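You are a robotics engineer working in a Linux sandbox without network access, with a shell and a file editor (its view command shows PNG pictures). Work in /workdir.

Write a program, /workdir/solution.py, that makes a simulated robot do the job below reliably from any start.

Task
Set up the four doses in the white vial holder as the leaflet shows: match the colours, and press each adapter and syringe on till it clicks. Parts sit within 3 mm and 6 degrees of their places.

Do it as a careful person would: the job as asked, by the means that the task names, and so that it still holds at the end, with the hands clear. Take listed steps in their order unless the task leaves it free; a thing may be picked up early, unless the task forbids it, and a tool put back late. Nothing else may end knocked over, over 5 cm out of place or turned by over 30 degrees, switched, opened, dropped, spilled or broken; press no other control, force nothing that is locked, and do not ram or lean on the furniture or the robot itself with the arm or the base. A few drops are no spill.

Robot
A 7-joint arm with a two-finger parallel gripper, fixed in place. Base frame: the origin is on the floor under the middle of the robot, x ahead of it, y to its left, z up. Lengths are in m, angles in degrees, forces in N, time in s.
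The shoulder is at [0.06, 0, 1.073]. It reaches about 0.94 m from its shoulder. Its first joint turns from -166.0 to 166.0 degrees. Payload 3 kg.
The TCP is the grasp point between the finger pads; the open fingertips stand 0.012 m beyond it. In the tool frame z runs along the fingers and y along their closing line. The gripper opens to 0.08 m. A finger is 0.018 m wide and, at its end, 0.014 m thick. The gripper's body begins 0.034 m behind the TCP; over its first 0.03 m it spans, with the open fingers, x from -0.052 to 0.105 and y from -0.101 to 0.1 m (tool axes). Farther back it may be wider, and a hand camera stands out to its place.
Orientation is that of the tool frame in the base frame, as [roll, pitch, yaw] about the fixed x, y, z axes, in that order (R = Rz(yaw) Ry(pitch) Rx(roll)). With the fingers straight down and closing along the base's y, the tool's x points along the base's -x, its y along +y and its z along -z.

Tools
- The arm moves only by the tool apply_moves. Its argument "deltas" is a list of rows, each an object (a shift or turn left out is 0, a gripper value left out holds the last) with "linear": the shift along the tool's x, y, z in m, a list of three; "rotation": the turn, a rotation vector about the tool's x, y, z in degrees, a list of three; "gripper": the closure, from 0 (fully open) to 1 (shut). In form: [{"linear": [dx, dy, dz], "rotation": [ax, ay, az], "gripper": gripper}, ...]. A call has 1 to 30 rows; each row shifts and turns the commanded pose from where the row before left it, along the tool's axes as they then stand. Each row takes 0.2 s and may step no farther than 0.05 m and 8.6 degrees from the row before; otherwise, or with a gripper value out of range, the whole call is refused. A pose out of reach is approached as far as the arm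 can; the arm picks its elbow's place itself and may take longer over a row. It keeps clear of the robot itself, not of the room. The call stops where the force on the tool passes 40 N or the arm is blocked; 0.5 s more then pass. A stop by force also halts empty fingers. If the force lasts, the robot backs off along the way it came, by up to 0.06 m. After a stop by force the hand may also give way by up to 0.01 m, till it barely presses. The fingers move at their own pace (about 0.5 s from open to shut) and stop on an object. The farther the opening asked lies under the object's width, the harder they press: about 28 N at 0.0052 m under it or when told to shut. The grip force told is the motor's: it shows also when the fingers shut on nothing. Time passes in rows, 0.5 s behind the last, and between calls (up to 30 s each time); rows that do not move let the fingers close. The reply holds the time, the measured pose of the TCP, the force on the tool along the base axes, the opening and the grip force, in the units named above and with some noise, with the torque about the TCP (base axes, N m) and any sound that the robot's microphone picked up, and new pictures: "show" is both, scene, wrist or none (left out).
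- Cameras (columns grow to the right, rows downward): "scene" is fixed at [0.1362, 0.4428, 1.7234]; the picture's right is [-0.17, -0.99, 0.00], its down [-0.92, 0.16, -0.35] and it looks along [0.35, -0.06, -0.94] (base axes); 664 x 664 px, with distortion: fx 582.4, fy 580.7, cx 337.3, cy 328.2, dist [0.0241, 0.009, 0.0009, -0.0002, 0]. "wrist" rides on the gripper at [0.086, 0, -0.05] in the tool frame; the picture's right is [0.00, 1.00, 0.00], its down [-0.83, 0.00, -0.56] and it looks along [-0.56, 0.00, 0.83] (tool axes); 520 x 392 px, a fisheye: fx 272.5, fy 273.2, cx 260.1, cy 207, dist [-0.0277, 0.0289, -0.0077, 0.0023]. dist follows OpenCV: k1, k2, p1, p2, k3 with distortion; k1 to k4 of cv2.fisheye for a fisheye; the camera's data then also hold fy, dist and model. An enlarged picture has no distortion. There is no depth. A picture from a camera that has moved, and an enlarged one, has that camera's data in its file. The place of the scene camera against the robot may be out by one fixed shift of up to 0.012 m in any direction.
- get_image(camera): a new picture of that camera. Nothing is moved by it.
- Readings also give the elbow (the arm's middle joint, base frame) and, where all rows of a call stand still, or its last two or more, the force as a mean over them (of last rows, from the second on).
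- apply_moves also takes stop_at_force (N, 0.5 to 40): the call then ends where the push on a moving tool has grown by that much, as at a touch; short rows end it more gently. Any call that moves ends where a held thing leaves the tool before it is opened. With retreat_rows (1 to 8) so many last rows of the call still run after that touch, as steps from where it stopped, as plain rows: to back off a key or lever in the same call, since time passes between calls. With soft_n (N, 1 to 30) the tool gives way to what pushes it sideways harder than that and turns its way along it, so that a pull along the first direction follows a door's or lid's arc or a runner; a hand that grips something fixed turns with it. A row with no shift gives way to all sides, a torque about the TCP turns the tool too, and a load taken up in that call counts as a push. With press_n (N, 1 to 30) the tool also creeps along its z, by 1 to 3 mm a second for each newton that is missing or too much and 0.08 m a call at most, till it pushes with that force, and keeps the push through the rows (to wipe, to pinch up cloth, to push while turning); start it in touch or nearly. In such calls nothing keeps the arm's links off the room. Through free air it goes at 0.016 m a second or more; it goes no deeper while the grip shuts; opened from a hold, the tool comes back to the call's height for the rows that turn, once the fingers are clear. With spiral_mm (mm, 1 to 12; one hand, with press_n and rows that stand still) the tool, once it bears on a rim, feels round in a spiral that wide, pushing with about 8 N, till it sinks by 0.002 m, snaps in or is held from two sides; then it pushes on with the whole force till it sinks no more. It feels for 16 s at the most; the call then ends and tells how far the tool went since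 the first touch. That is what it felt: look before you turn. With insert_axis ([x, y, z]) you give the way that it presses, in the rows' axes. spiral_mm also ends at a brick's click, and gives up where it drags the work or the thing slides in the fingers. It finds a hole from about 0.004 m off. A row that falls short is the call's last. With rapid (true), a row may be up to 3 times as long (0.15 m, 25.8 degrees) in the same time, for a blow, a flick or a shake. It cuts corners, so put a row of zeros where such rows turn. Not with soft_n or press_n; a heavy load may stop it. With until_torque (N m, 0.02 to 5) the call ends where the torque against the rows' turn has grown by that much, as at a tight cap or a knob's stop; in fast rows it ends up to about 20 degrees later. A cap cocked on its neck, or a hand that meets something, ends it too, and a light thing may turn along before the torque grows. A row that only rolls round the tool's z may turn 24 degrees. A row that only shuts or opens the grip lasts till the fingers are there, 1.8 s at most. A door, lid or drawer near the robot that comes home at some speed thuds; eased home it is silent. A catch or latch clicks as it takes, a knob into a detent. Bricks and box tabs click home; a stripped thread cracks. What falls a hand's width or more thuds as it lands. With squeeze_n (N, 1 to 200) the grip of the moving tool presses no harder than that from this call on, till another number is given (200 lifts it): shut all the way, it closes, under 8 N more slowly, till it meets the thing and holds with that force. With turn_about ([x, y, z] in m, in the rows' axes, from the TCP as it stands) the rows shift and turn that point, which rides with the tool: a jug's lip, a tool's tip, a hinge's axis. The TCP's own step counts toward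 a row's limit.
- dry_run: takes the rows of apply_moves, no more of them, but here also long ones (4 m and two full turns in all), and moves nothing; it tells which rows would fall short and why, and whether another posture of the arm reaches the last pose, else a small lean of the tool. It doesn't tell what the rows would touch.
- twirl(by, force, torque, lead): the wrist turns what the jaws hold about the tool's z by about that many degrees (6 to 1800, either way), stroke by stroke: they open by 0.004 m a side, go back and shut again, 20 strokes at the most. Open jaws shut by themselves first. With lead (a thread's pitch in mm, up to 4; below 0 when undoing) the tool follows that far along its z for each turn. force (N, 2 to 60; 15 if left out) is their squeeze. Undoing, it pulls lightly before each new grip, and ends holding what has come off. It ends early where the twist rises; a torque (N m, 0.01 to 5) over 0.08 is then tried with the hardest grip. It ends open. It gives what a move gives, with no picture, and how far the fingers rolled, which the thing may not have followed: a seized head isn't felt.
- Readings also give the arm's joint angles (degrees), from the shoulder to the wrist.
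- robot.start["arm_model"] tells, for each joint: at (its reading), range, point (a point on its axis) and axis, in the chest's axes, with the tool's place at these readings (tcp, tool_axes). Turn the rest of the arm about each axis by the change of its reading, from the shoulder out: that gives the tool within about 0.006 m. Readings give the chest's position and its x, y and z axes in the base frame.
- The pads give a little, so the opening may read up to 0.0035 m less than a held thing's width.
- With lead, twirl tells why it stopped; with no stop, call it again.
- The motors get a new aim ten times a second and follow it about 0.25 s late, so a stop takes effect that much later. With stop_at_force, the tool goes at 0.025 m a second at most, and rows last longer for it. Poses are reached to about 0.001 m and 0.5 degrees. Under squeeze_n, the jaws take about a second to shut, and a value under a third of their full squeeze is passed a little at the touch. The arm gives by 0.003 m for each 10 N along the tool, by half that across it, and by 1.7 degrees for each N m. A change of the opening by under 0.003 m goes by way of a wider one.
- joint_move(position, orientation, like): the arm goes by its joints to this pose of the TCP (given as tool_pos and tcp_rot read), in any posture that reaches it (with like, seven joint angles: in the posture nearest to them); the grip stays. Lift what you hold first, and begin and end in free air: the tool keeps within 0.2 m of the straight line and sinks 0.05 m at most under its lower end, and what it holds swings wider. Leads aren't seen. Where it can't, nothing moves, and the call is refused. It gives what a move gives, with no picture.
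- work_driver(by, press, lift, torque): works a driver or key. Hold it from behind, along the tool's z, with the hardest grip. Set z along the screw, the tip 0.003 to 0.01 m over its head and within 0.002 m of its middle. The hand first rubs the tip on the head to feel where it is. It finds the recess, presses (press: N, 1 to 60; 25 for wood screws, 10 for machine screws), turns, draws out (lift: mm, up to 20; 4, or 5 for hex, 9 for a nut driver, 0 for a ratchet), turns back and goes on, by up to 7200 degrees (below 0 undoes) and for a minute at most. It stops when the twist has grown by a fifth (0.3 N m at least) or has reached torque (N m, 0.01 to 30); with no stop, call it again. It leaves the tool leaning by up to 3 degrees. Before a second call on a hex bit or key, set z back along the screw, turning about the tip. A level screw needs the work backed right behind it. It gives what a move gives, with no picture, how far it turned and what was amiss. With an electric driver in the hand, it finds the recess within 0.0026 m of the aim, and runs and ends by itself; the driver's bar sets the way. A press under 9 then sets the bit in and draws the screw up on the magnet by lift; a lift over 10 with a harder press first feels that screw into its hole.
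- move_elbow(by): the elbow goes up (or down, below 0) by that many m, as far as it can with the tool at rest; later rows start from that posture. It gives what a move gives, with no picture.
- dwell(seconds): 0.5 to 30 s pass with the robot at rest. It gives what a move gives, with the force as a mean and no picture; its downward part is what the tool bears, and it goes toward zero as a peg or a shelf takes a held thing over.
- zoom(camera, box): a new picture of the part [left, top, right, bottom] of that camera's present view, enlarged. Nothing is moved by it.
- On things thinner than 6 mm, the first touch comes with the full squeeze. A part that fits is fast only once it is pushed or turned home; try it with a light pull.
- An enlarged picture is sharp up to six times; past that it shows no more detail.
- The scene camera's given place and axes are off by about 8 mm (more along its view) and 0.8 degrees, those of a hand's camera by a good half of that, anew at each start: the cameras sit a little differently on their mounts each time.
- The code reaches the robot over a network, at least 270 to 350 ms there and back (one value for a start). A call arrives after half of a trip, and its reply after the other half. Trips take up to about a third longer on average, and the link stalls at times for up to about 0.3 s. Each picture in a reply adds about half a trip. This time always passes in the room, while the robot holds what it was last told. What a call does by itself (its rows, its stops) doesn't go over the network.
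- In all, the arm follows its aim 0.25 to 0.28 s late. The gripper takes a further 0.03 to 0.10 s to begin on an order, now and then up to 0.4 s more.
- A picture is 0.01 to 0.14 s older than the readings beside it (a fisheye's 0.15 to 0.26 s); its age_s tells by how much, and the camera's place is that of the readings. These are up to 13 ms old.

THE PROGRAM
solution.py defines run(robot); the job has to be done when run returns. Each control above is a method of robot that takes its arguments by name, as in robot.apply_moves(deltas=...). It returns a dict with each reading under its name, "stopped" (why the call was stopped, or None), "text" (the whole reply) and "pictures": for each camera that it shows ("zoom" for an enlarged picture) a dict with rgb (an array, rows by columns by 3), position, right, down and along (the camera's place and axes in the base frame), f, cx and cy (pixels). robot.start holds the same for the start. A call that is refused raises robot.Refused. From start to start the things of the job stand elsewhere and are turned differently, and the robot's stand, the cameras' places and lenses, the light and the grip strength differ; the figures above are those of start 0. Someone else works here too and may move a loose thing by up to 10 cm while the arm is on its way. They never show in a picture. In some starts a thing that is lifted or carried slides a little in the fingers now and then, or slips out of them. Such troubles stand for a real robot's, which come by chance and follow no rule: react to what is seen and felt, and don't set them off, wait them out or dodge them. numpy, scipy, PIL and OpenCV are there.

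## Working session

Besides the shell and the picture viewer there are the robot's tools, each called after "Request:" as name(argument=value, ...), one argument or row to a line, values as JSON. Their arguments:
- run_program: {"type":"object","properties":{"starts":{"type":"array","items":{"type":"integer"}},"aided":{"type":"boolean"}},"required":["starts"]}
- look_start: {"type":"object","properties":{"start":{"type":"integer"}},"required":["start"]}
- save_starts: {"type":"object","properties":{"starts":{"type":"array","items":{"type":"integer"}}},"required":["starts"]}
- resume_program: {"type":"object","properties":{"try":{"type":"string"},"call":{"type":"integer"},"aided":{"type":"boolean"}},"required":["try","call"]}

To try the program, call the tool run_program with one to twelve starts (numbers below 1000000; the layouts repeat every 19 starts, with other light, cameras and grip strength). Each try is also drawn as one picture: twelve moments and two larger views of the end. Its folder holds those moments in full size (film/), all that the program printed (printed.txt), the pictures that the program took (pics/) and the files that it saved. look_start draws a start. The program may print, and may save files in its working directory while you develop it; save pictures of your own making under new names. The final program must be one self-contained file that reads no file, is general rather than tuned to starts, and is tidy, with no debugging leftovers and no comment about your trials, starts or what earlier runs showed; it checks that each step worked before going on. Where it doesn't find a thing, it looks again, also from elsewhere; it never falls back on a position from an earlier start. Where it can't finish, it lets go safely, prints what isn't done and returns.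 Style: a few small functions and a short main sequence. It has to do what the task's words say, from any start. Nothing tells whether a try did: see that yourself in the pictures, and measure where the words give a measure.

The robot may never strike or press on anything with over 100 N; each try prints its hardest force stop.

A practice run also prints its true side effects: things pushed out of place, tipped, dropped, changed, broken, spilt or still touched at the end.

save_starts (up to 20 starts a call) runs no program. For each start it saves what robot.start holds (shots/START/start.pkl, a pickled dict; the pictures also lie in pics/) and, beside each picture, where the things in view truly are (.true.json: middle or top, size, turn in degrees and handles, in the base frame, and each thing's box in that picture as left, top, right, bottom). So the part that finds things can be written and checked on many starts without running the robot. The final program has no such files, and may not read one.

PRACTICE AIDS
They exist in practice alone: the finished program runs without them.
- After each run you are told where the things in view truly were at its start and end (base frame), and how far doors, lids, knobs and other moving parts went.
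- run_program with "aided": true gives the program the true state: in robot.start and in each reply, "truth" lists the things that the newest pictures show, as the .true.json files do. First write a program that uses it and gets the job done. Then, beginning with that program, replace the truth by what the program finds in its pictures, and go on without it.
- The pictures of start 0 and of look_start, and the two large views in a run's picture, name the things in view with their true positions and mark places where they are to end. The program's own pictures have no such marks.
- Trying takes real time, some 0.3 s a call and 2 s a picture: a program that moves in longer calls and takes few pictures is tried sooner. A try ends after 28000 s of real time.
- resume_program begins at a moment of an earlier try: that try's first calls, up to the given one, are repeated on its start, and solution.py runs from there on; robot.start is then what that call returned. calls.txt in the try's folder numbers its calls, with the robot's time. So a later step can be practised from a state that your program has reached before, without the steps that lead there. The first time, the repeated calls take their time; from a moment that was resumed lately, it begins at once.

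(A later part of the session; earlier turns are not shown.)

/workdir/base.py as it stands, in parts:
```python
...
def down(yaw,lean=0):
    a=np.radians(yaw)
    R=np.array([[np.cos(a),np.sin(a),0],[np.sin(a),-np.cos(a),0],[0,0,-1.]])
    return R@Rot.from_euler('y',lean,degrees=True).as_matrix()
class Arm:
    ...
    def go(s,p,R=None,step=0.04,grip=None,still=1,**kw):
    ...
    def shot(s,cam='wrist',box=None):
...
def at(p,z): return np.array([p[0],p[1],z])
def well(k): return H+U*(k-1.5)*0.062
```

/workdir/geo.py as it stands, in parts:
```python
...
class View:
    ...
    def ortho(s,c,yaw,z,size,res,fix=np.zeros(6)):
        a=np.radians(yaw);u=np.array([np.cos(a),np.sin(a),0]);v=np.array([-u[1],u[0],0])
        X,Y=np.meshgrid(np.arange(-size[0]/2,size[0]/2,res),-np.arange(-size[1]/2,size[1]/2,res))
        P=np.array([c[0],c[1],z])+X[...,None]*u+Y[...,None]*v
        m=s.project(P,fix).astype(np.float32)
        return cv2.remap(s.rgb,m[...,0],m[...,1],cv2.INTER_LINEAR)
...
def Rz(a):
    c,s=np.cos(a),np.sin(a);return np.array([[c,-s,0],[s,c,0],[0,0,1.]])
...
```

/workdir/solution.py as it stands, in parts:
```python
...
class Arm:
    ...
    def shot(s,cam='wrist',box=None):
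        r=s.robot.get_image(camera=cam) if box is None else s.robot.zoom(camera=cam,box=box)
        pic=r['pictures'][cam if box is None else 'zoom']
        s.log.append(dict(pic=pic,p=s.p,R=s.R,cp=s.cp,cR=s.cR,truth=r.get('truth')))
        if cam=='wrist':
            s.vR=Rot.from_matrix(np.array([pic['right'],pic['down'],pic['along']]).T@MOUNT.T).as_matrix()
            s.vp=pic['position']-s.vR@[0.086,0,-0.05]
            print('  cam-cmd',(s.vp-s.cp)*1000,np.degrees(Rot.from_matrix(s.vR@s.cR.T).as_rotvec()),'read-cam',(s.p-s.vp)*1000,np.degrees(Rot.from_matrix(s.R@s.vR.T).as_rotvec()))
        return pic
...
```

View /workdir/tmp/a.png

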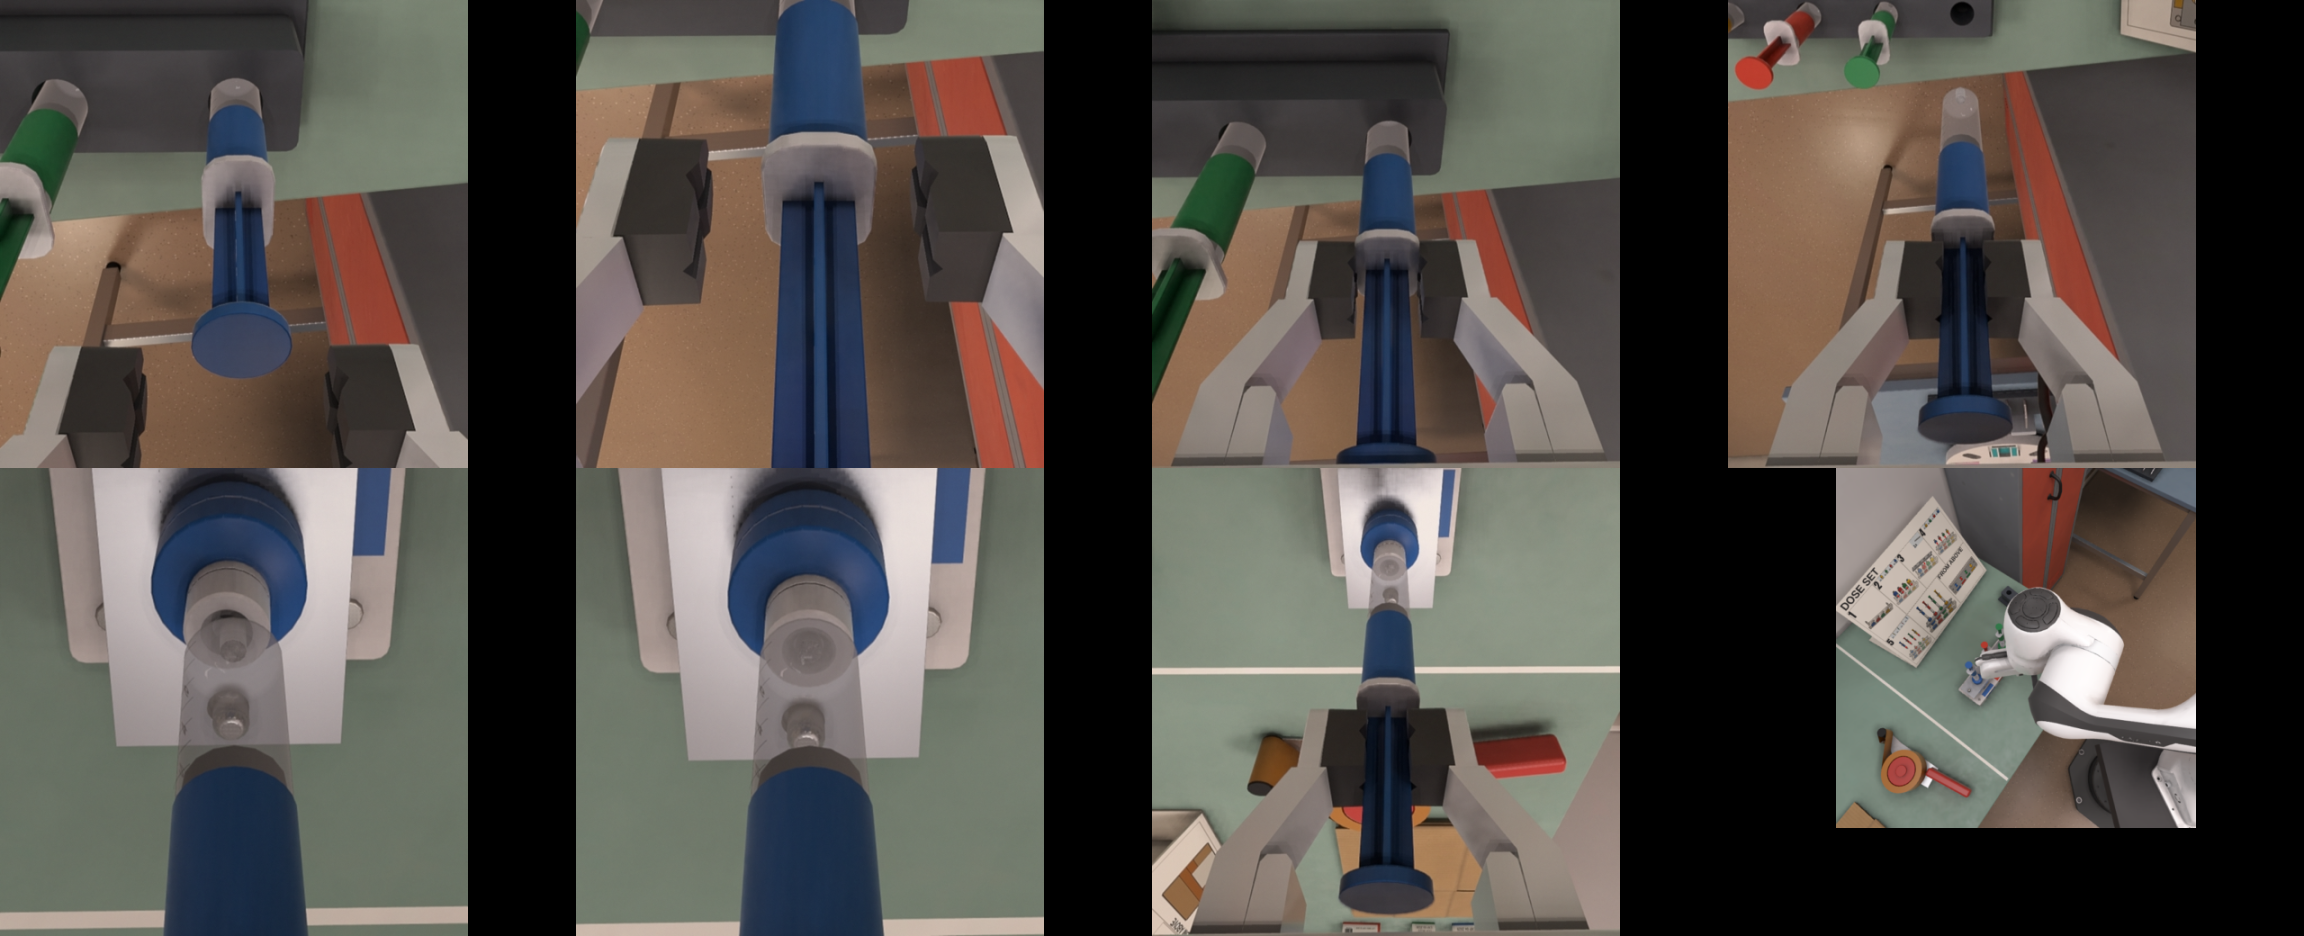

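```bash
cd /workdir; R=runs/008_start0; awk '$2>395 && $2<421' $R/calls.txt | tr '\n' ';'; cat base.py > solution.py; cat >> solution.py <<'E'
def run(robot):
    A=Arm(robot); A.cR=down(314.95); A.cp=at(well(3),0.9298)
    print(robot.start['text'])
    for i in range(6):
        A.go(A.cp+0.001*Z,still=4)
    A.shot('wrist',[200,140,320,260])
    for i in range(6):
        A.go(A.cp-0.002*Z,still=4)
E
```

```text
251 396.9 s apply_moves;252 398.4 s apply_moves;253 398.7 s zoom;254 400.9 s apply_moves;255 401.2 s zoom;256 402.9 s apply_moves;257 404.4 s apply_moves;258 405.9 s apply_moves;259 407.3 s apply_moves;260 408.8 s apply_moves;261 410.3 s apply_moves;262 411.7 s apply_moves;263 413.2 s apply_moves;264 414.7 s apply_moves;265 415.0 s zoom;266 416.5 s apply_moves;267 418.0 s apply_moves;268 419.7 s apply_moves;
```

Request:
resume_program(
  try="008_start0",
  call=266,
)

```text
start 0: the program ran to its end; ended at 437 s after 13 calls; force stops 0; side effects: dk yellow syringe is still touched; picture: runs/009_start0/film.png
truly, at the start (base frame, m): neck plate middle [0.534, 0.578, 0.746], turned -44.0 degrees; blue band vial middle [0.343, 0.455, 0.775], turned -144.0 degrees; red band vial middle [0.198, 0.53, 0.775], turned -67.0 degrees; green band vial middle [0.389, 0.726, 0.775], turned -62.0 degrees; yellow band vial middle [0.278, 0.63, 0.775], turned -23.0 degrees; blue vial adapter middle [0.355, 0.345, 0.757], turned -53.0 degrees; blue band syringe middle [0.682, 0.402, 0.811], turned -51.0 degrees; red vial adapter middle [0.306, 0.529, 0.757], turned 39.0 degrees; red band syringe middle [0.597, 0.332, 0.811], turned -51.0 degrees; green vial adapter middle [0.43, 0.264, 0.757], turned 114.0 degrees; green band syringe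 middle [0.64, 0.367, 0.811], turned -51.0 degrees; yellow vial adapter middle [0.502, 0.145, 0.757], turned 25.0 degrees; yellow band syringe middle [0.551, 0.297, 0.811], turned -51.0 degrees
truly, at the end (base frame, m): neck plate middle [0.458, 0.471, 0.799], turned -45.0 degrees; blue band vial middle [0.392, 0.537, 0.781], turned -146.0 degrees; red band vial middle [0.435, 0.493, 0.781], turned -67.0 degrees; blue vial adapter middle [0.392, 0.538, 0.824], turned -55.0 degrees; blue band syringe middle [0.392, 0.538, 0.897], turned 134.0 degrees; red vial adapter middle [0.436, 0.493, 0.824], turned 39.0 degrees; red band syringe middle [0.436, 0.494, 0.897], turned 136.0 degrees; green vial adapter middle [0.48, 0.449, 0.824], turned 159.0 degrees; green band syringe middle [0.48, 0.45, 0.897], turned 134.0 degrees; yellow vial adapter middle [0.524, 0.406, 0.824], turned 22.0 degrees; yellow band syringe middle [0.524, 0.407, 0.896], turned 135.0 degrees; syringe stand middle [0.617, 0.349, 0.76], turned -51.0 degrees; dose leaflet middle [0.704, 0.672, 0.873], turned -39.0 degrees; left spill locker door middle [0.948, 0.262, 0.925], turned to 0.0 degrees (shut 0.0, open 105.0)
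truly, parts that move: left spill locker door turns from 0 (shut) to 105 (open) degrees: 0 at the start, 0 to 0 on the way, 0 at the end
time: 413.9
tool_pos: [0.5239, 0.4054, 0.9379]
tcp_rot: [-179.6, -0.1, -45.0]
force: [-0.7, 0.6, 13.6]
moment: [-0.07, 0.01, 0.01]
grip_width: 0.0104
grasp_force: 28.2
joint angles: [38.4, 20.3, 2.9, 111.9, -1.5, 47.4, -92.8]
elbow: [0.2061, 0.1205, 1.3422]
joints allow a turn about the tool's z of: [250.0, -150.0]
chest position: [-0.0002, -0.0003, 1.0732]
chest axes: [[1.0, 0.0, 0.0002], [0.0, 1.0, 0.0002], [-0.0002, -0.0002, 1.0]]
go [522.96 405.94 930.8 ] err [ 0.84 -0.64  7.1 ] [ 0.14 -0.28  0.05] t 415.8 F [0.09, -0.15, 12.09] [-0.03, 0.06, 0.02] w 0.0103 27.9 []
go [522.96 405.94 931.8 ] err [ 0.64 -0.74  6.1 ] [ 0.14 -0.28  0.05] t 417.7 F [0.18, -0.06, 10.5] [-0.05, 0.03, 0.0] w 0.0103 27.8 []
go [522.96 405.94 932.8 ] err [ 0.54 -0.74  5.1 ] [ 0.14 -0.28  0.05] t 419.5 F [0.43, -0.23, 10.74] [-0.03, 0.01, 0.02] w 0.0103 27.9 []
go [522.96 405.94 933.8 ] err [ 0.34 -0.74  4.4 ] [ 0.14 -0.28  0.05] t 421.4 F [0.25, -0.28, 7.83] [0.0, -0.04, 0.01] w 0.0103 27.6 []
go [522.96 405.94 934.8 ] err [ 0.64 -0.54  3.4 ] [ 0.07 -0.21  0.05] t 423.3 F [-0.14, -0.18, 5.53] [-0.06, -0.01, 0.01] w 0.0103 27.8 []
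go [522.96 405.94 935.8 ] err [ 0.24 -0.84  2.4 ] [ 0.07 -0.21  0.05] t 425.1 F [0.5, 0.29, 3.41] [0.03, -0.05, -0.01] w 0.0103 27.6 []
  cam-cmd [ 0.18 -0.44  2.54] [ 0.1  -0.06  0.04] read-cam [ 0.05 -0.4  -0.14] [-0.03 -0.16  0.01]
go [522.96 405.94 933.8 ] err [ 0.54 -0.44  4.4 ] [-0.   -0.14  0.05] t 427.6 F [-0.45, -0.51, 7.01] [-0.04, -0.01, 0.01] w 0.0103 28.1 []
go [522.96 405.94 931.8 ] err [0.54 0.16 6.2 ] [-0.   -0.28  0.05] t 429.5 F [-0.36, -1.08, 10.57] [-0.07, 0.01, -0.02] w 0.0103 27.3 []
go [522.96 405.94 929.8 ] err [0.84 0.06 8.2 ] [ 0.14 -0.28  0.05] t 431.3 F [-0.64, -0.49, 13.95] [-0.06, 0.07, -0.04] w 0.0103 28.1 []
go [522.96 405.94 927.8 ] err [ 0.94  0.26 10.1 ] [ 0.21 -0.35  0.05] t 433.2 F [-0.39, -0.74, 17.43] [-0.1, 0.02, 0.0] w 0.0103 28.0 []
go [522.96 405.94 925.8 ] err [ 1.04  0.16 12.  ] [ 0.35 -0.5   0.05] t 435.1 F [-0.61, -0.41, 20.64] [-0.02, 0.02, -0.03] w 0.0104 28.0 []
go [522.96 405.94 923.8 ] err [ 1.64  0.96 13.6 ] [ 0.35 -0.5   0.05] t 437.1 F [-0.61, -0.89, 24.06] [-0.18, 0.15, -0.02] w 0.0104 27.8 []
```

```bash
cd /workdir; cat > t4.py <<'E'
from geo import *
import json,time
np.set_printoptions(suppress=True,precision=0,linewidth=200)
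RES=0.004
def template(yaw):
    n=44;g=np.arange(-n,n+1)*RES
    X,Y=np.meshgrid(g,-g);c,s=np.cos(yaw),np.sin(yaw)
    u,v=c*X+s*Y,-s*X+c*Y
    du=np.abs((u%0.062)-0.031);row=np.abs(u)<0.124
    col=row&((np.hypot(du,v)<0.015)|((du<0.02)&(np.abs(v+0.032)<0.005)))
    white=(np.abs(u)<0.142)&(np.abs(v)<0.040)&~(row&((np.hypot(du,v)<0.024)|((du<0.024)&(np.abs(v+0.032)<0.009))))
    out=(np.abs(u)<0.16)&(np.abs(v)<0.06)&~((np.abs(u)<0.15)&(np.abs(v)<0.05))
    return [(m/m.sum()).astype(np.float32) for m in(col,white,out)]
def coarse(v,c=(0.4,0.3)):
    im=v.ortho(c,0,0.762,(1.4,1.4),RES).astype(np.float32)
    mn,mx=im.min(2),im.max(2)
    W=np.clip(mn/np.percentile(v.img.min(2),97),0,1);S=(mx-mn)/(mx+10)
    best=(-9,)
    for yaw in np.radians(np.arange(0,360,3)):
        col,white,out=template(yaw)
        sc=cv2.filter2D(W,-1,white-0.5*col-0.5*out)+cv2.filter2D(S,-1,col-0.5*white-0.5*out)
        i,j=np.unravel_index(sc.argmax(),sc.shape)
        if sc[i,j]>best[0]: best=(sc[i,j],c[0]-0.7+j*RES,c[1]+0.7-i*RES,np.degrees(yaw))
    return best
HH={}
for s in range(19):
    d=pickle.load(open(f'shots/{s}/start.pkl','rb'));t=time.time()
    r=[coarse(View(d['pictures'][c])) for c in('scene','wrist')]
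    print(s,*['%.2f %.3f %.3f %.0f |'%x for x in r],'%.1f'%(time.time()-t))
    HH[s]=r
pickle.dump(HH,open('tmp/HH.pkl','wb'))
E
python3 t4.py
```

```text
0 0.91 0.456 0.456 315 | 0.77 0.452 0.468 315 | 7.7
1 0.89 0.352 0.564 315 | 0.82 0.348 0.584 315 | 6.7
2 0.99 0.368 0.388 315 | 0.87 0.352 0.360 315 | 6.9
3 0.99 0.356 0.440 315 | 0.89 0.352 0.428 315 | 6.6
4 0.95 0.660 0.112 270 | 0.95 0.660 0.108 270 | 6.9
5 0.85 0.340 0.452 315 | 0.83 0.352 0.440 315 | 7.3
6 0.98 0.376 0.460 315 | 0.86 0.384 0.464 315 | 7.4
7 0.96 0.380 0.392 315 | 0.86 0.384 0.400 315 | 7.5
8 0.79 0.436 0.060 270 | 0.86 0.456 0.064 270 | 7.1
9 0.44 0.468 0.324 318 | 0.92 0.380 0.392 315 | 6.7
10 0.36 0.472 0.384 312 | 0.93 0.384 0.476 315 | 6.9
11 0.97 0.380 0.468 315 | 0.85 0.380 0.472 315 | 7.2
12 0.65 0.368 0.576 315 | 0.87 0.348 0.576 315 | 7.7
13 0.93 0.364 0.376 315 | 0.91 0.352 0.364 315 | 7.4
14 0.96 0.416 0.520 315 | 0.48 0.512 0.424 318 | 7.4
15 1.00 0.352 0.376 315 | 0.93 0.348 0.368 315 | 7.1
16 0.91 0.324 0.464 315 | 0.63 0.320 0.480 312 | 6.9
17 0.77 0.348 0.356 315 | 0.89 0.356 0.360 315 | 6.9
18 0.86 0.384 0.480 315 | 0.90 0.392 0.468 315 | 6.8
```

```bash
cd /workdir; cat > t5.py <<'E'
from geo import *
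import json
np.set_printoptions(suppress=True,precision=0,linewidth=200)
HH=pickle.load(open('tmp/HH.pkl','rb'))
for s in range(19):
    r=HH[s][1] if HH[s][1][0]>0.7 else HH[s][0]
    T={}
    for c in('scene','wrist'):
        for t in json.load(open(f'shots/{s}/pics/000_{c}.true.json'))['things']: T[t['name']]=t
    R=Rz(np.radians(r[3]))[:2,:2];f=lambda t:(np.array(t['centre'][:2])-r[1:3])@R*1000
    a=lambda t:round((t['yaw']-r[3]+90)%180-90)
    print(s,'plate',f(T['neck plate']),a(T['neck plate']),'leaf',(f(T['dose leaflet']),a(T['dose leaflet'])) if 'dose leaflet' in T else '', 'syr',f(T['blue band syringe']),f(T['yellow band syringe']),'V',*[f(t) for n,t in T.items() if n.endswith('vial')],'A',*[f(t) for n,t in T.items() if n.endswith('adapter')])
E
python3 t5.py
```

```text
0 plate [-20. 136.] 1 leaf  syr [209. 116.] [191. -51.] V [-68. -86.] [-223. -136.] [-227.  138.] [-238.   -8.] A [  18. -156.] [-146.  -60.] [ 129. -160.] [ 264. -193.]
1 plate [ 16. 116.] 4 leaf  syr [210.  80.] [206. -88.] V [-231.  -96.] [ 67. -95.] [-196.   76.] [-204.  -18.] A [ 152. -166.] [-46. -71.] [-105.  -62.] [ -64. -173.]
2 plate [ 18. 107.] 2 leaf  syr [214. 158.] [211. -10.] V [-222.   25.] [-128. -158.] [-186.  107.] [-233. -103.] A [ 74. -69.] [ 223. -101.] [ 163. -148.] [  96. -154.]
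3 plate [ 11. 142.] 17 leaf  syr [222.  72.] [222. -96.] V [-25. -57.] [-145. -149.] [-250.   65.] [-256.  -35.] A [-123.  -71.] [  76. -162.] [-166.   97.] [ -74. -179.]
4 plate [-78. 129.] -6 leaf  syr [196.  92.] [214. -76.] V [-232. -187.] [-210.  -79.] [-208.   32.] [-101. -176.] A [ 84. -95.] [ -95. -103.] [   0. -100.] [  24. -181.]
5 plate [ 16. 115.] -2 leaf  syr [218. -21.] [ 221. -188.] V [-133. -171.] [-205.  -64.] [-176.   80.] [  -1. -114.] A [  -1. -211.] [-140.  -72.] [ -48. -173.] [ 65. -99.]
6 plate [ 49. 152.] 2 leaf  syr [187.  70.] [191. -98.] V [ -35. -151.] [-248.  144.] [-222.  -18.] [ 108. -146.] A [-162.  -69.] [-28. -74.] [-216. -124.] [-136. -148.]
7 plate [ -8. 127.] 5 leaf  syr [226.  81.] [216. -86.] V [-203.   70.] [-156.  -98.] [-197.  153.] [-240.  -64.] A [-238.    4.] [  45. -115.] [ -16. -129.] [127. -93.]
8 plate [-76. 127.] 20 leaf (array([-57., 319.]), -2) syr [230. 127.] [218. -40.] V [-208. -161.] [-255.  -16.] [-120.  -69.] [ -74. -153.] A [ 31. -95.] [ 177. -150.] [ 97. -95.] [  45. -178.]
9 plate [ -6. 122.] 4 leaf (array([ -3., 335.]), -6) syr [192. 106.] [204. -62.] V [-254.  -77.] [-185. -153.] [-198.    3.] [ -74. -145.] A [-180.  -73.] [ 15. -66.] [ 68. -89.] [ 122. -101.]
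10 plate [-15. 173.] -5 leaf (array([  4., 343.]), -6) syr [231.  40.] [ 206. -127.] V [  64. -155.] [-173. -194.] [-144. -124.] [-258.  -62.] A [ 204. -194.] [223. 106.] [-234.   49.] [  3. -76.]
11 plate [ 14. 103.] 2 leaf  syr [219. 119.] [214. -49.] V [-238.  188.] [-243. -125.] [-106.  -95.] [-204. -200.] A [-219.   71.] [ 21. -62.] [-182.   -1.] [ 157. -141.]
12 plate [ 13. 147.] -13 leaf  syr [220. 115.] [221. -54.] V [-221.   46.] [100. -93.] [-186.  144.] [-240.  -66.] A [-146. -108.] [ 209. -118.] [ -36. -162.] [-11. -93.]
13 plate [ -8. 116.] 2 leaf (array([  7., 281.]), -2) syr [201.  93.] [219. -74.] V [-246.  -88.] [-235. -160.] [-228.  102.] [ -82. -150.] A [-168. -122.] [101. -71.] [ 30. -57.] [  98. -182.]
14 plate [ 22. 142.] 3 leaf  syr [223.   8.] [ 236. -158.] V [  43. -230.] [ -42. -175.] [-212.   59.] [-223.  -75.] A [151. -88.] [-60. -93.] [-147.  -69.] [-220. -146.]
15 plate [16. 95.] 4 leaf (array([  6., 296.]), 11) syr [222.  25.] [ 207. -142.] V [-171.  -49.] [-222. -150.] [-198.   40.] [ -55. -167.] A [ 22. -80.] [  71. -111.] [-241.  -77.] [   6. -197.]
16 plate [-38. 105.] 0 leaf  syr [186.  77.] [194. -91.] V [-241. -214.] [-247. -114.] [-220.    1.] [ -38. -216.] A [  4. -91.] [-69. -68.] [-115. -173.] [ 88. -90.]
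17 plate [-16. 116.] 2 leaf (array([-93., 296.]), -8) syr [193.  94.] [206. -74.] V [-200.   40.] [-256.  -76.] [-228.  112.] [-187.  -34.] A [-24. -88.] [  31. -120.] [ -45. -160.] [-137.  -93.]
18 plate [-71. 136.] -11 leaf  syr [187.  89.] [218. -76.] V [-195.   24.] [  64. -118.] [-177.  -66.] [-199. -176.] A [-41. -75.] [ -52. -160.] [ 219. -187.] [ 141. -159.]
```

```bash
cd /workdir; mkdir -p src; cat > src/a_core.py <<'E'
"""Sets up the four doses: vials into their wells, neck plate, adapters, syringes.

Lengths are in m and angles in degrees unless a name says otherwise. A pose is a 4 x 4 matrix.
"""
from collections import namedtuple
from functools import cached_property

import cv2
import numpy as np
from scipy.ndimage import gaussian_filter1d, map_coordinates
from scipy.optimize import least_squares
from scipy.spatial.transform import Rotation

UP = np.array([0.0, 0.0, 1.0])
TABLE = 0.74
HOLDER_TOP = 0.022
WELLS = (np.arange(4) - 1.5) * 0.062
POSTS = (-0.131, 0.131)


class Trouble(Exception):
    """A step did not work."""


# ---------------------------------------------------------------- poses

def pose(xyz=(0, 0, 0), yaw=0.0, pitch=0.0, roll=0.0):
    T = np.eye(4)
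    T[:3, :3] = Rotation.from_euler("xyz", [roll, pitch, yaw], degrees=True).as_matrix()
    T[:3, 3] = xyz
    return T


def nudge(step):
    """The pose for a shift and a rotation vector in radians."""
    T = pose(step[:3])
    T[:3, :3] = Rotation.from_rotvec(step[3:]).as_matrix()
    return T


def hand(xyz, yaw, lean=0.0):
    """Fingers down, the camera's side towards yaw; lean turns the fingers towards that side."""
    return pose(xyz, yaw, -lean, 180)


def put(T, points):
    return np.asarray(points, float) @ T[:3, :3].T + T[:3, 3]


def shifted(T, by):
    return pose(by) @ T


def yaw_of(T):
    return np.degrees(np.arctan2(T[1, 0], T[0, 0]))


def unit(v):
    return v / (np.linalg.norm(v, axis=-1, keepdims=True) + 1e-12)


inv = np.linalg.inv
MOUNT = pose((0.086, 0, -0.05), pitch=-34.08) @ pose(yaw=90)


# ---------------------------------------------------------------- pictures

class View:
    """A picture with its camera. The lens holds what has been learnt about that camera."""

    def __init__(self, picture, lens):
        self.data, self.lens = picture, lens
        self.rgb = picture["rgb"].astype(np.float32)
        axes = np.array([picture["right"], picture["down"], picture["along"]]).T
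        self.given = pose(picture["position"])
        self.given[:3, :3] = Rotation.from_matrix(axes).as_matrix()

    @property
    def camera(self):
        return self.given @ nudge(self.lens.error)

    @property
    def tool(self):
        return self.given @ inv(MOUNT)

    def project(self, points, camera=None):
        d = self.data
        x, y, z = np.moveaxis(put(inv(self.camera if camera is None else camera), points), -1, 0)
        if d.get("model") == "fisheye":
            r = np.hypot(x, y) + 1e-12
            angle = np.minimum(np.arctan2(r, z), 1.5)
            gain = angle * np.polyval([*d["dist"][::-1], 1], angle ** 2) / r
        else:
            gain = 1 / np.maximum(z, 1e-3)
            if "dist" in d:
                gain = gain * np.polyval([d["dist"][1], d["dist"][0], 1], (x * x + y * y) * gain ** 2)
        return np.stack([x * gain * d["f"] + d["cx"], y * gain * d.get("fy", d["f"]) + d["cy"]], -1)

    def sample(self, image, points):
        """The image's values where these points show; NaN outside the picture."""
        at = self.project(points)
        return map_coordinates(image, [at[..., 1], at[..., 0]], order=1, cval=np.nan)


class Lens:
    def __init__(self):
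        self.error = np.zeros(6)
        self.white = np.ones(3, np.float32)


# ---------------------------------------------------------------- the arm

class Arm:
    """Keeps track of the commanded pose, the newest readings and what was heard."""

    def __init__(self, robot):
        self.robot, self.lens = robot, Lens()
        self.state, self.sounds = robot.start, []
        self.aim = self.pose

    @property
    def pose(self):
        roll, pitch, yaw = self.state["tcp_rot"]
        return pose(self.state["tool_pos"], yaw, pitch, roll)

    @property
    def width(self):
        return self.state["grip_width"]

    def call(self, control, **arguments):
        reply = getattr(self.robot, control)(**arguments)
        if "tool_pos" in reply:
            self.state = reply
        if "heard" in reply:
            self.sounds.append(str(reply["heard"]))
        return reply

    def rows(self, start, goal, step):
        """Rows along a straight line, turning the way round that the wrist's joint allows."""
        turn = wrist_yaw(goal) - wrist_yaw(start)
        rest = Rotation.from_matrix((inv(pose(yaw=turn) @ start) @ goal)[:3, :3]).as_rotvec()
        shift = goal[:3, 3] - start[:3, 3]
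        angle = abs(turn) + np.degrees(np.linalg.norm(rest))
        count = int(max(1, np.ceil(np.linalg.norm(shift) / step), np.ceil(angle / 8.4)))
        rows, last = [], start
        for part in np.arange(1, count + 1) / count:
            here = pose(yaw=turn * part) @ start @ nudge([0, 0, 0, *rest * part])
            here[:3, 3] = start[:3, 3] + shift * part
            row, last = inv(last) @ here, here
            rows.append({"linear": row[:3, 3].tolist(),
                         "rotation": Rotation.from_matrix(row[:3, :3]).as_rotvec(degrees=True).tolist()})
        return rows

    def move(self, *goals, step=0.04, width=None, rest=1, **options):
        """Goes through the poses; returns True if it got there without a stop."""
        rows = [row for a, b in zip((self.aim,) + goals, goals) for row in self.rows(a, b, step)]
        rows += [{} for _ in range(rest)]
        if width is not None:
            rows[0]["gripper"] = 1 - width / 0.08
        for first in range(0, len(rows), 30):
            if self.call("apply_moves", deltas=rows[first:first + 30], **options)["stopped"]:
                self.aim = self.pose
                return False
        self.aim = goals[-1] if goals else self.aim
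        return True

    def look(self, box=None):
        if box is None:
            return View(self.call("get_image", camera="wrist")["pictures"]["wrist"], self.lens)
        return View(self.call("zoom", camera="wrist", box=box)["pictures"]["zoom"], self.lens)


def wrist_yaw(T):
    """The tool's yaw, counted so that it runs without a jump over the last joint's range."""
    middle = np.degrees(np.arctan2(T[1, 3], T[0, 3] - 0.06)) + 225
    return (yaw_of(T) - middle + 180) % 360 - 180 + middle
E
cat > src/t_survey.py <<'E'

import pickle
def grid(T,half,res):
    g=np.arange(-half,half+res/2,res)
    X,Y=np.meshgrid(g,g)
    return put(T,np.stack([X,Y,0*X],-1))
def htemplate(u,v):
    du=np.abs((u%0.062)-0.031);row=np.abs(u)<0.124
    col=row&((np.hypot(du,v)<0.015)|((du<0.02)&(np.abs(v+0.032)<0.005)))
    white=(np.abs(u)<0.142)&(np.abs(v)<0.040)&~(row&((np.hypot(du,v)<0.024)|((du<0.024)&(np.abs(v+0.032)<0.009))))
    out=(np.abs(u)<0.16)&(np.abs(v)<0.06)&~((np.abs(u)<0.15)&(np.abs(v)<0.05))
    return [(m/m.sum()).astype(np.float32) for m in(col,white,out)]
def coarse(v):
    G=grid(pose((0.4,0.3,0.762)),0.6,0.005)
    mn,mx=v.rgb.min(2),v.rgb.max(2)
    W=np.nan_to_num(v.sample(np.clip(mn/np.percentile(mn,97),0,1),G));S=np.nan_to_num(v.sample((mx-mn)/(mx+10),G))
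    best=(-9,)
    for yaw in range(0,360,3):
        K=grid(pose(yaw=-yaw),0.17,0.005)
        col,white,out=htemplate(K[...,0],K[...,1])
        sc=cv2.filter2D(W,-1,white-0.5*col-0.5*out)+cv2.filter2D(S,-1,col-0.5*white-0.5*out)
        i=np.unravel_index(sc.argmax(),sc.shape)
        if sc[i]>best[0]: best=(sc[i],pose(G[i]-0.022*UP,yaw))
    return best
def run(robot):
    arm=Arm(robot);log=[]
    sc,H=max((coarse(View(p,Lens())) for p in robot.start['pictures'].values()),key=lambda b:b[0])
    print(sc,H[:3,3],yaw_of(H))
    for u,v,h,yaw,lean in [(0,-0.10,0.28,-90,15),(-0.10,-0.04,0.24,-150,10),(-0.03,0.0,0.17,-165,0),(0.0,0.03,0.2,-90,-15),(0.04,0.0,0.19,-10,0),(0.08,-0.06,0.26,-30,15)]:
        arm.move(H@hand((u,v,h),yaw,lean),rest=3)
        a=arm.look();b=arm.look([110,40,410,340]);c=arm.look([180,100,340,260])
        print(arm.state['joint angles'],(arm.pose[:3,3]-arm.aim[:3,3]).round(4))
        log.append(dict(pics=[a.data,b.data,c.data],aim=arm.aim,pose=arm.pose,truth=arm.call('get_image',camera='scene').get('truth') if u==0 and h>0.25 else None))
    pickle.dump(dict(H=H,log=log,truth=robot.start.get('truth')),open('log.pkl','wb'))
E
cat src/a_core.py src/t_survey.py > solution.py; python3 -c "
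exec(open('solution.py').read())
print(MOUNT.round(4)); print(hand((0,0,0),0,20).round(2))"
```

```text
[[ 0.     -0.8283 -0.5603  0.086 ]
 [ 1.      0.      0.      0.    ]
 [ 0.     -0.5603  0.8283 -0.05  ]
 [ 0.      0.      0.      1.    ]]
[[ 0.94 -0.    0.34  0.  ]
 [ 0.   -1.   -0.    0.  ]
 [ 0.34  0.   -0.94  0.  ]
 [ 0.    0.    0.    1.  ]]
```

Request:
run_program(
  starts=[3,8,13],
  aided=true,
)

```text
start 3: the program ran to its end; ended at 31 s after 25 calls; force stops 0; side effects: none; picture: runs/010_start3/film.png
truly, at the start (base frame, m): neck plate middle [0.46, 0.521, 0.746], turned -28.0 degrees; blue band vial middle [0.294, 0.405, 0.775], turned 176.0 degrees; red band vial middle [0.144, 0.425, 0.775], turned -141.0 degrees; green band vial middle [0.221, 0.651, 0.775], turned 131.0 degrees; yellow band vial middle [0.146, 0.584, 0.775], turned 109.0 degrees; blue vial adapter middle [0.215, 0.465, 0.757], turned -80.0 degrees; blue band syringe middle [0.56, 0.322, 0.811], turned -45.0 degrees; red vial adapter middle [0.291, 0.26, 0.757], turned 121.0 degrees; red band syringe middle [0.483, 0.243, 0.811], turned -45.0 degrees; green vial adapter middle [0.303, 0.614, 0.757], turned 120.0 degrees; green band syringe middle [0.522, 0.283, 0.811], turned -45.0 degrees; yellow vial adapter middle [0.173, 0.354, 0.757], turned 31.0 degrees; yellow band syringe middle [0.441, 0.203, 0.811], turned -45.0 degrees; syringe stand middle [0.501, 0.263, 0.76], turned -45.0 degrees
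truly, at the end (base frame, m): neck plate middle [0.46, 0.521, 0.746], turned -28.0 degrees; blue band vial middle [0.294, 0.405, 0.775], turned 176.0 degrees; red band vial middle [0.144, 0.425, 0.775], turned -141.0 degrees; green band vial middle [0.221, 0.651, 0.775], turned 131.0 degrees; yellow band vial middle [0.146, 0.584, 0.775], turned 109.0 degrees; blue vial adapter middle [0.215, 0.465, 0.757], turned -80.0 degrees; blue band syringe middle [0.56, 0.322, 0.811], turned -45.0 degrees; red vial adapter middle [0.291, 0.26, 0.757], turned 121.0 degrees; red band syringe middle [0.483, 0.243, 0.811], turned -45.0 degrees; green vial adapter middle [0.303, 0.614, 0.757], turned 120.0 degrees; green band syringe middle [0.522, 0.283, 0.811], turned -45.0 degrees; yellow vial adapter middle [0.173, 0.354, 0.757], turned 31.0 degrees; yellow band syringe middle [0.441, 0.203, 0.811], turned -45.0 degrees; syringe stand middle [0.501, 0.263, 0.76], turned -45.0 degrees
0.99289995 [0.355 0.44  0.74 ] -45.000000000000014
[51.1, -8.0, 6.5, 133.5, 4.3, 69.3, 10.4] [-0.0026  0.0002 -0.0009]
[53.1, 3.0, 12.4, 128.9, 11.9, 50.5, 72.5] [0.0006 0.0004 0.0011]
[52.2, 11.6, 7.3, 129.9, -2.5, 38.7, 91.0] [-0.0021 -0.0001  0.0001]
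[42.7, 7.9, 12.6, 135.1, -11.2, 23.0, 19.8] [-0.001  -0.0004  0.0006]
[30.1, 8.1, 21.7, 131.8, -4.6, 40.7, -69.9] [0.0001 0.0002 0.0003]
[30.6, -5.3, 21.1, 134.3, -11.8, 60.2, -46.8] [-0.0008 -0.0004  0.    ]

start 8: the program ran to its end; ended at 30 s after 25 calls; force stops 0; side effects: none; picture: runs/010_start8/film.png
truly, at the start (base frame, m): neck plate middle [0.583, 0.14, 0.746], turned -70.0 degrees; blue band vial middle [0.295, 0.272, 0.775], turned -154.0 degrees; red band vial middle [0.44, 0.319, 0.775], turned -13.0 degrees; green band vial middle [0.387, 0.184, 0.775], turned -40.0 degrees; yellow band vial middle [0.303, 0.138, 0.775], turned -29.0 degrees; blue vial adapter middle [0.361, 0.033, 0.757], turned 13.0 degrees; blue band syringe middle [0.583, -0.166, 0.811], turned -94.0 degrees; red vial adapter middle [0.306, -0.113, 0.757], turned 84.0 degrees; red band syringe middle [0.473, -0.159, 0.811], turned -94.0 degrees; green vial adapter middle [0.361, -0.033, 0.757], turned -39.0 degrees; green band syringe middle [0.529, -0.163, 0.811], turned -94.0 degrees; yellow vial adapter middle [0.278, 0.019, 0.757], turned 24.0 degrees; yellow band syringe middle [0.416, -0.154, 0.811], turned -94.0 degrees; red tape gun middle [0.436, 0.449, 0.769], turned 10.0 degrees; dose leaflet middle [0.775, 0.121, 0.873], turned -92.0 degrees
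truly, at the end (base frame, m): neck plate middle [0.583, 0.14, 0.746], turned -70.0 degrees; blue band vial middle [0.295, 0.272, 0.775], turned -154.0 degrees; red band vial middle [0.44, 0.319, 0.775], turned -13.0 degrees; green band vial middle [0.387, 0.184, 0.775], turned -40.0 degrees; yellow band vial middle [0.303, 0.138, 0.775], turned -29.0 degrees; blue vial adapter middle [0.361, 0.033, 0.757], turned 13.0 degrees; blue band syringe middle [0.583, -0.166, 0.811], turned -94.0 degrees; red vial adapter middle [0.306, -0.113, 0.757], turned 84.0 degrees; red band syringe middle [0.473, -0.159, 0.811], turned -94.0 degrees; green vial adapter middle [0.361, -0.033, 0.757], turned -39.0 degrees; green band syringe middle [0.529, -0.163, 0.811], turned -94.0 degrees; yellow vial adapter middle [0.278, 0.019, 0.757], turned 24.0 degrees; yellow band syringe middle [0.416, -0.154, 0.811], turned -94.0 degrees; syringe stand middle [0.5, -0.16, 0.76], turned -94.0 degrees; dose leaflet middle [0.775, 0.121, 0.873], turned -92.0 degrees
0.8842449 [0.455 0.065 0.74 ] -90.00000000000001
[19.9, -32.7, -8.8, 155.8, -1.5, 71.1, 13.8] [-0.0024 -0.0004 -0.0008]
[16.7, -18.7, 5.1, 152.9, 15.4, 48.6, 70.9] [-0.0004 -0.0003  0.0009]
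[7.1, -7.5, 6.5, 154.7, 1.7, 32.9, 87.0] [-0.0006 -0.0013  0.0014]
[12.0, -11.4, -4.2, 159.3, -9.0, 17.4, 16.4] [ 0.0001 -0.0003 -0.0002]
[27.8, -13.2, -25.5, 155.8, -9.5, 36.8, -69.1] [-0.0009  0.0003  0.    ]
[17.9, -28.2, -14.9, 155.8, -21.7, 62.5, -42.8] [ 0.0011 -0.0015 -0.0002]

start 13: the program ran to its end; ended at 33 s after 25 calls; force stops 0; side effects: none; picture: runs/010_start13/film.png
truly, at the start (base frame, m): neck plate middle [0.428, 0.452, 0.746], turned -43.0 degrees; blue band vial middle [0.116, 0.476, 0.775], turned 68.0 degrees; red band vial middle [0.073, 0.417, 0.775], turned 145.0 degrees; green band vial middle [0.263, 0.597, 0.775], turned 19.0 degrees; yellow band vial middle [0.188, 0.316, 0.775], turned 132.0 degrees; blue vial adapter middle [0.147, 0.396, 0.757], turned -102.0 degrees; blue band syringe middle [0.56, 0.288, 0.811], turned -39.0 degrees; red vial adapter middle [0.373, 0.242, 0.757], turned -42.0 degrees; red band syringe middle [0.491, 0.201, 0.811], turned -39.0 degrees; green vial adapter middle [0.333, 0.303, 0.757], turned -178.0 degrees; green band syringe middle [0.527, 0.245, 0.811], turned -39.0 degrees; yellow vial adapter middle [0.292, 0.166, 0.757], turned -85.0 degrees; yellow band syringe middle [0.455, 0.157, 0.811], turned -39.0 degrees; syringe stand middle [0.507, 0.223, 0.76], turned -39.0 degrees; dose leaflet middle [0.556, 0.558, 0.873], turned -47.0 degrees
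truly, at the end (base frame, m): neck plate middle [0.428, 0.452, 0.746], turned -43.0 degrees; blue band vial middle [0.116, 0.476, 0.775], turned 68.0 degrees; red band vial middle [0.073, 0.417, 0.775], turned 145.0 degrees; green band vial middle [0.263, 0.597, 0.775], turned 19.0 degrees; yellow band vial middle [0.188, 0.316, 0.775], turned 132.0 degrees; blue vial adapter middle [0.147, 0.396, 0.757], turned -102.0 degrees; blue band syringe middle [0.56, 0.288, 0.811], turned -39.0 degrees; red vial adapter middle [0.373, 0.242, 0.757], turned -42.0 degrees; red band syringe middle [0.491, 0.201, 0.811], turned -39.0 degrees; green vial adapter middle [0.333, 0.303, 0.757], turned -178.0 degrees; green band syringe middle [0.527, 0.245, 0.811], turned -39.0 degrees; yellow vial adapter middle [0.292, 0.166, 0.757], turned -85.0 degrees; yellow band syringe middle [0.455, 0.157, 0.811], turned -39.0 degrees; syringe stand middle [0.507, 0.223, 0.76], turned -39.0 degrees; dose leaflet middle [0.556, 0.558, 0.873], turned -47.0 degrees
0.95829093 [0.365 0.375 0.74 ] -45.000000000000014
[51.5, -15.9, 0.2, 141.6, 1.9, 69.2, 5.8] [-0.0001  0.0005 -0.0002]
[50.9, -5.6, 10.1, 139.2, 14.3, 49.7, 66.3] [-0.0007 -0.0003  0.0002]
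[46.8, 5.3, 7.4, 139.7, -1.2, 35.1, 85.3] [ 0.0004 -0.0007 -0.0038]
[41.5, 1.4, 8.9, 144.1, -4.7, 19.8, 9.4] [-0.      0.0003 -0.0007]
[36.7, 1.4, 9.4, 140.1, -0.3, 38.9, -78.7] [ 0.0001 -0.0008  0.0004]
[39.0, -12.3, 6.4, 142.7, -13.5, 58.0, -51.8] [-0.002  -0.0015 -0.0013]
```

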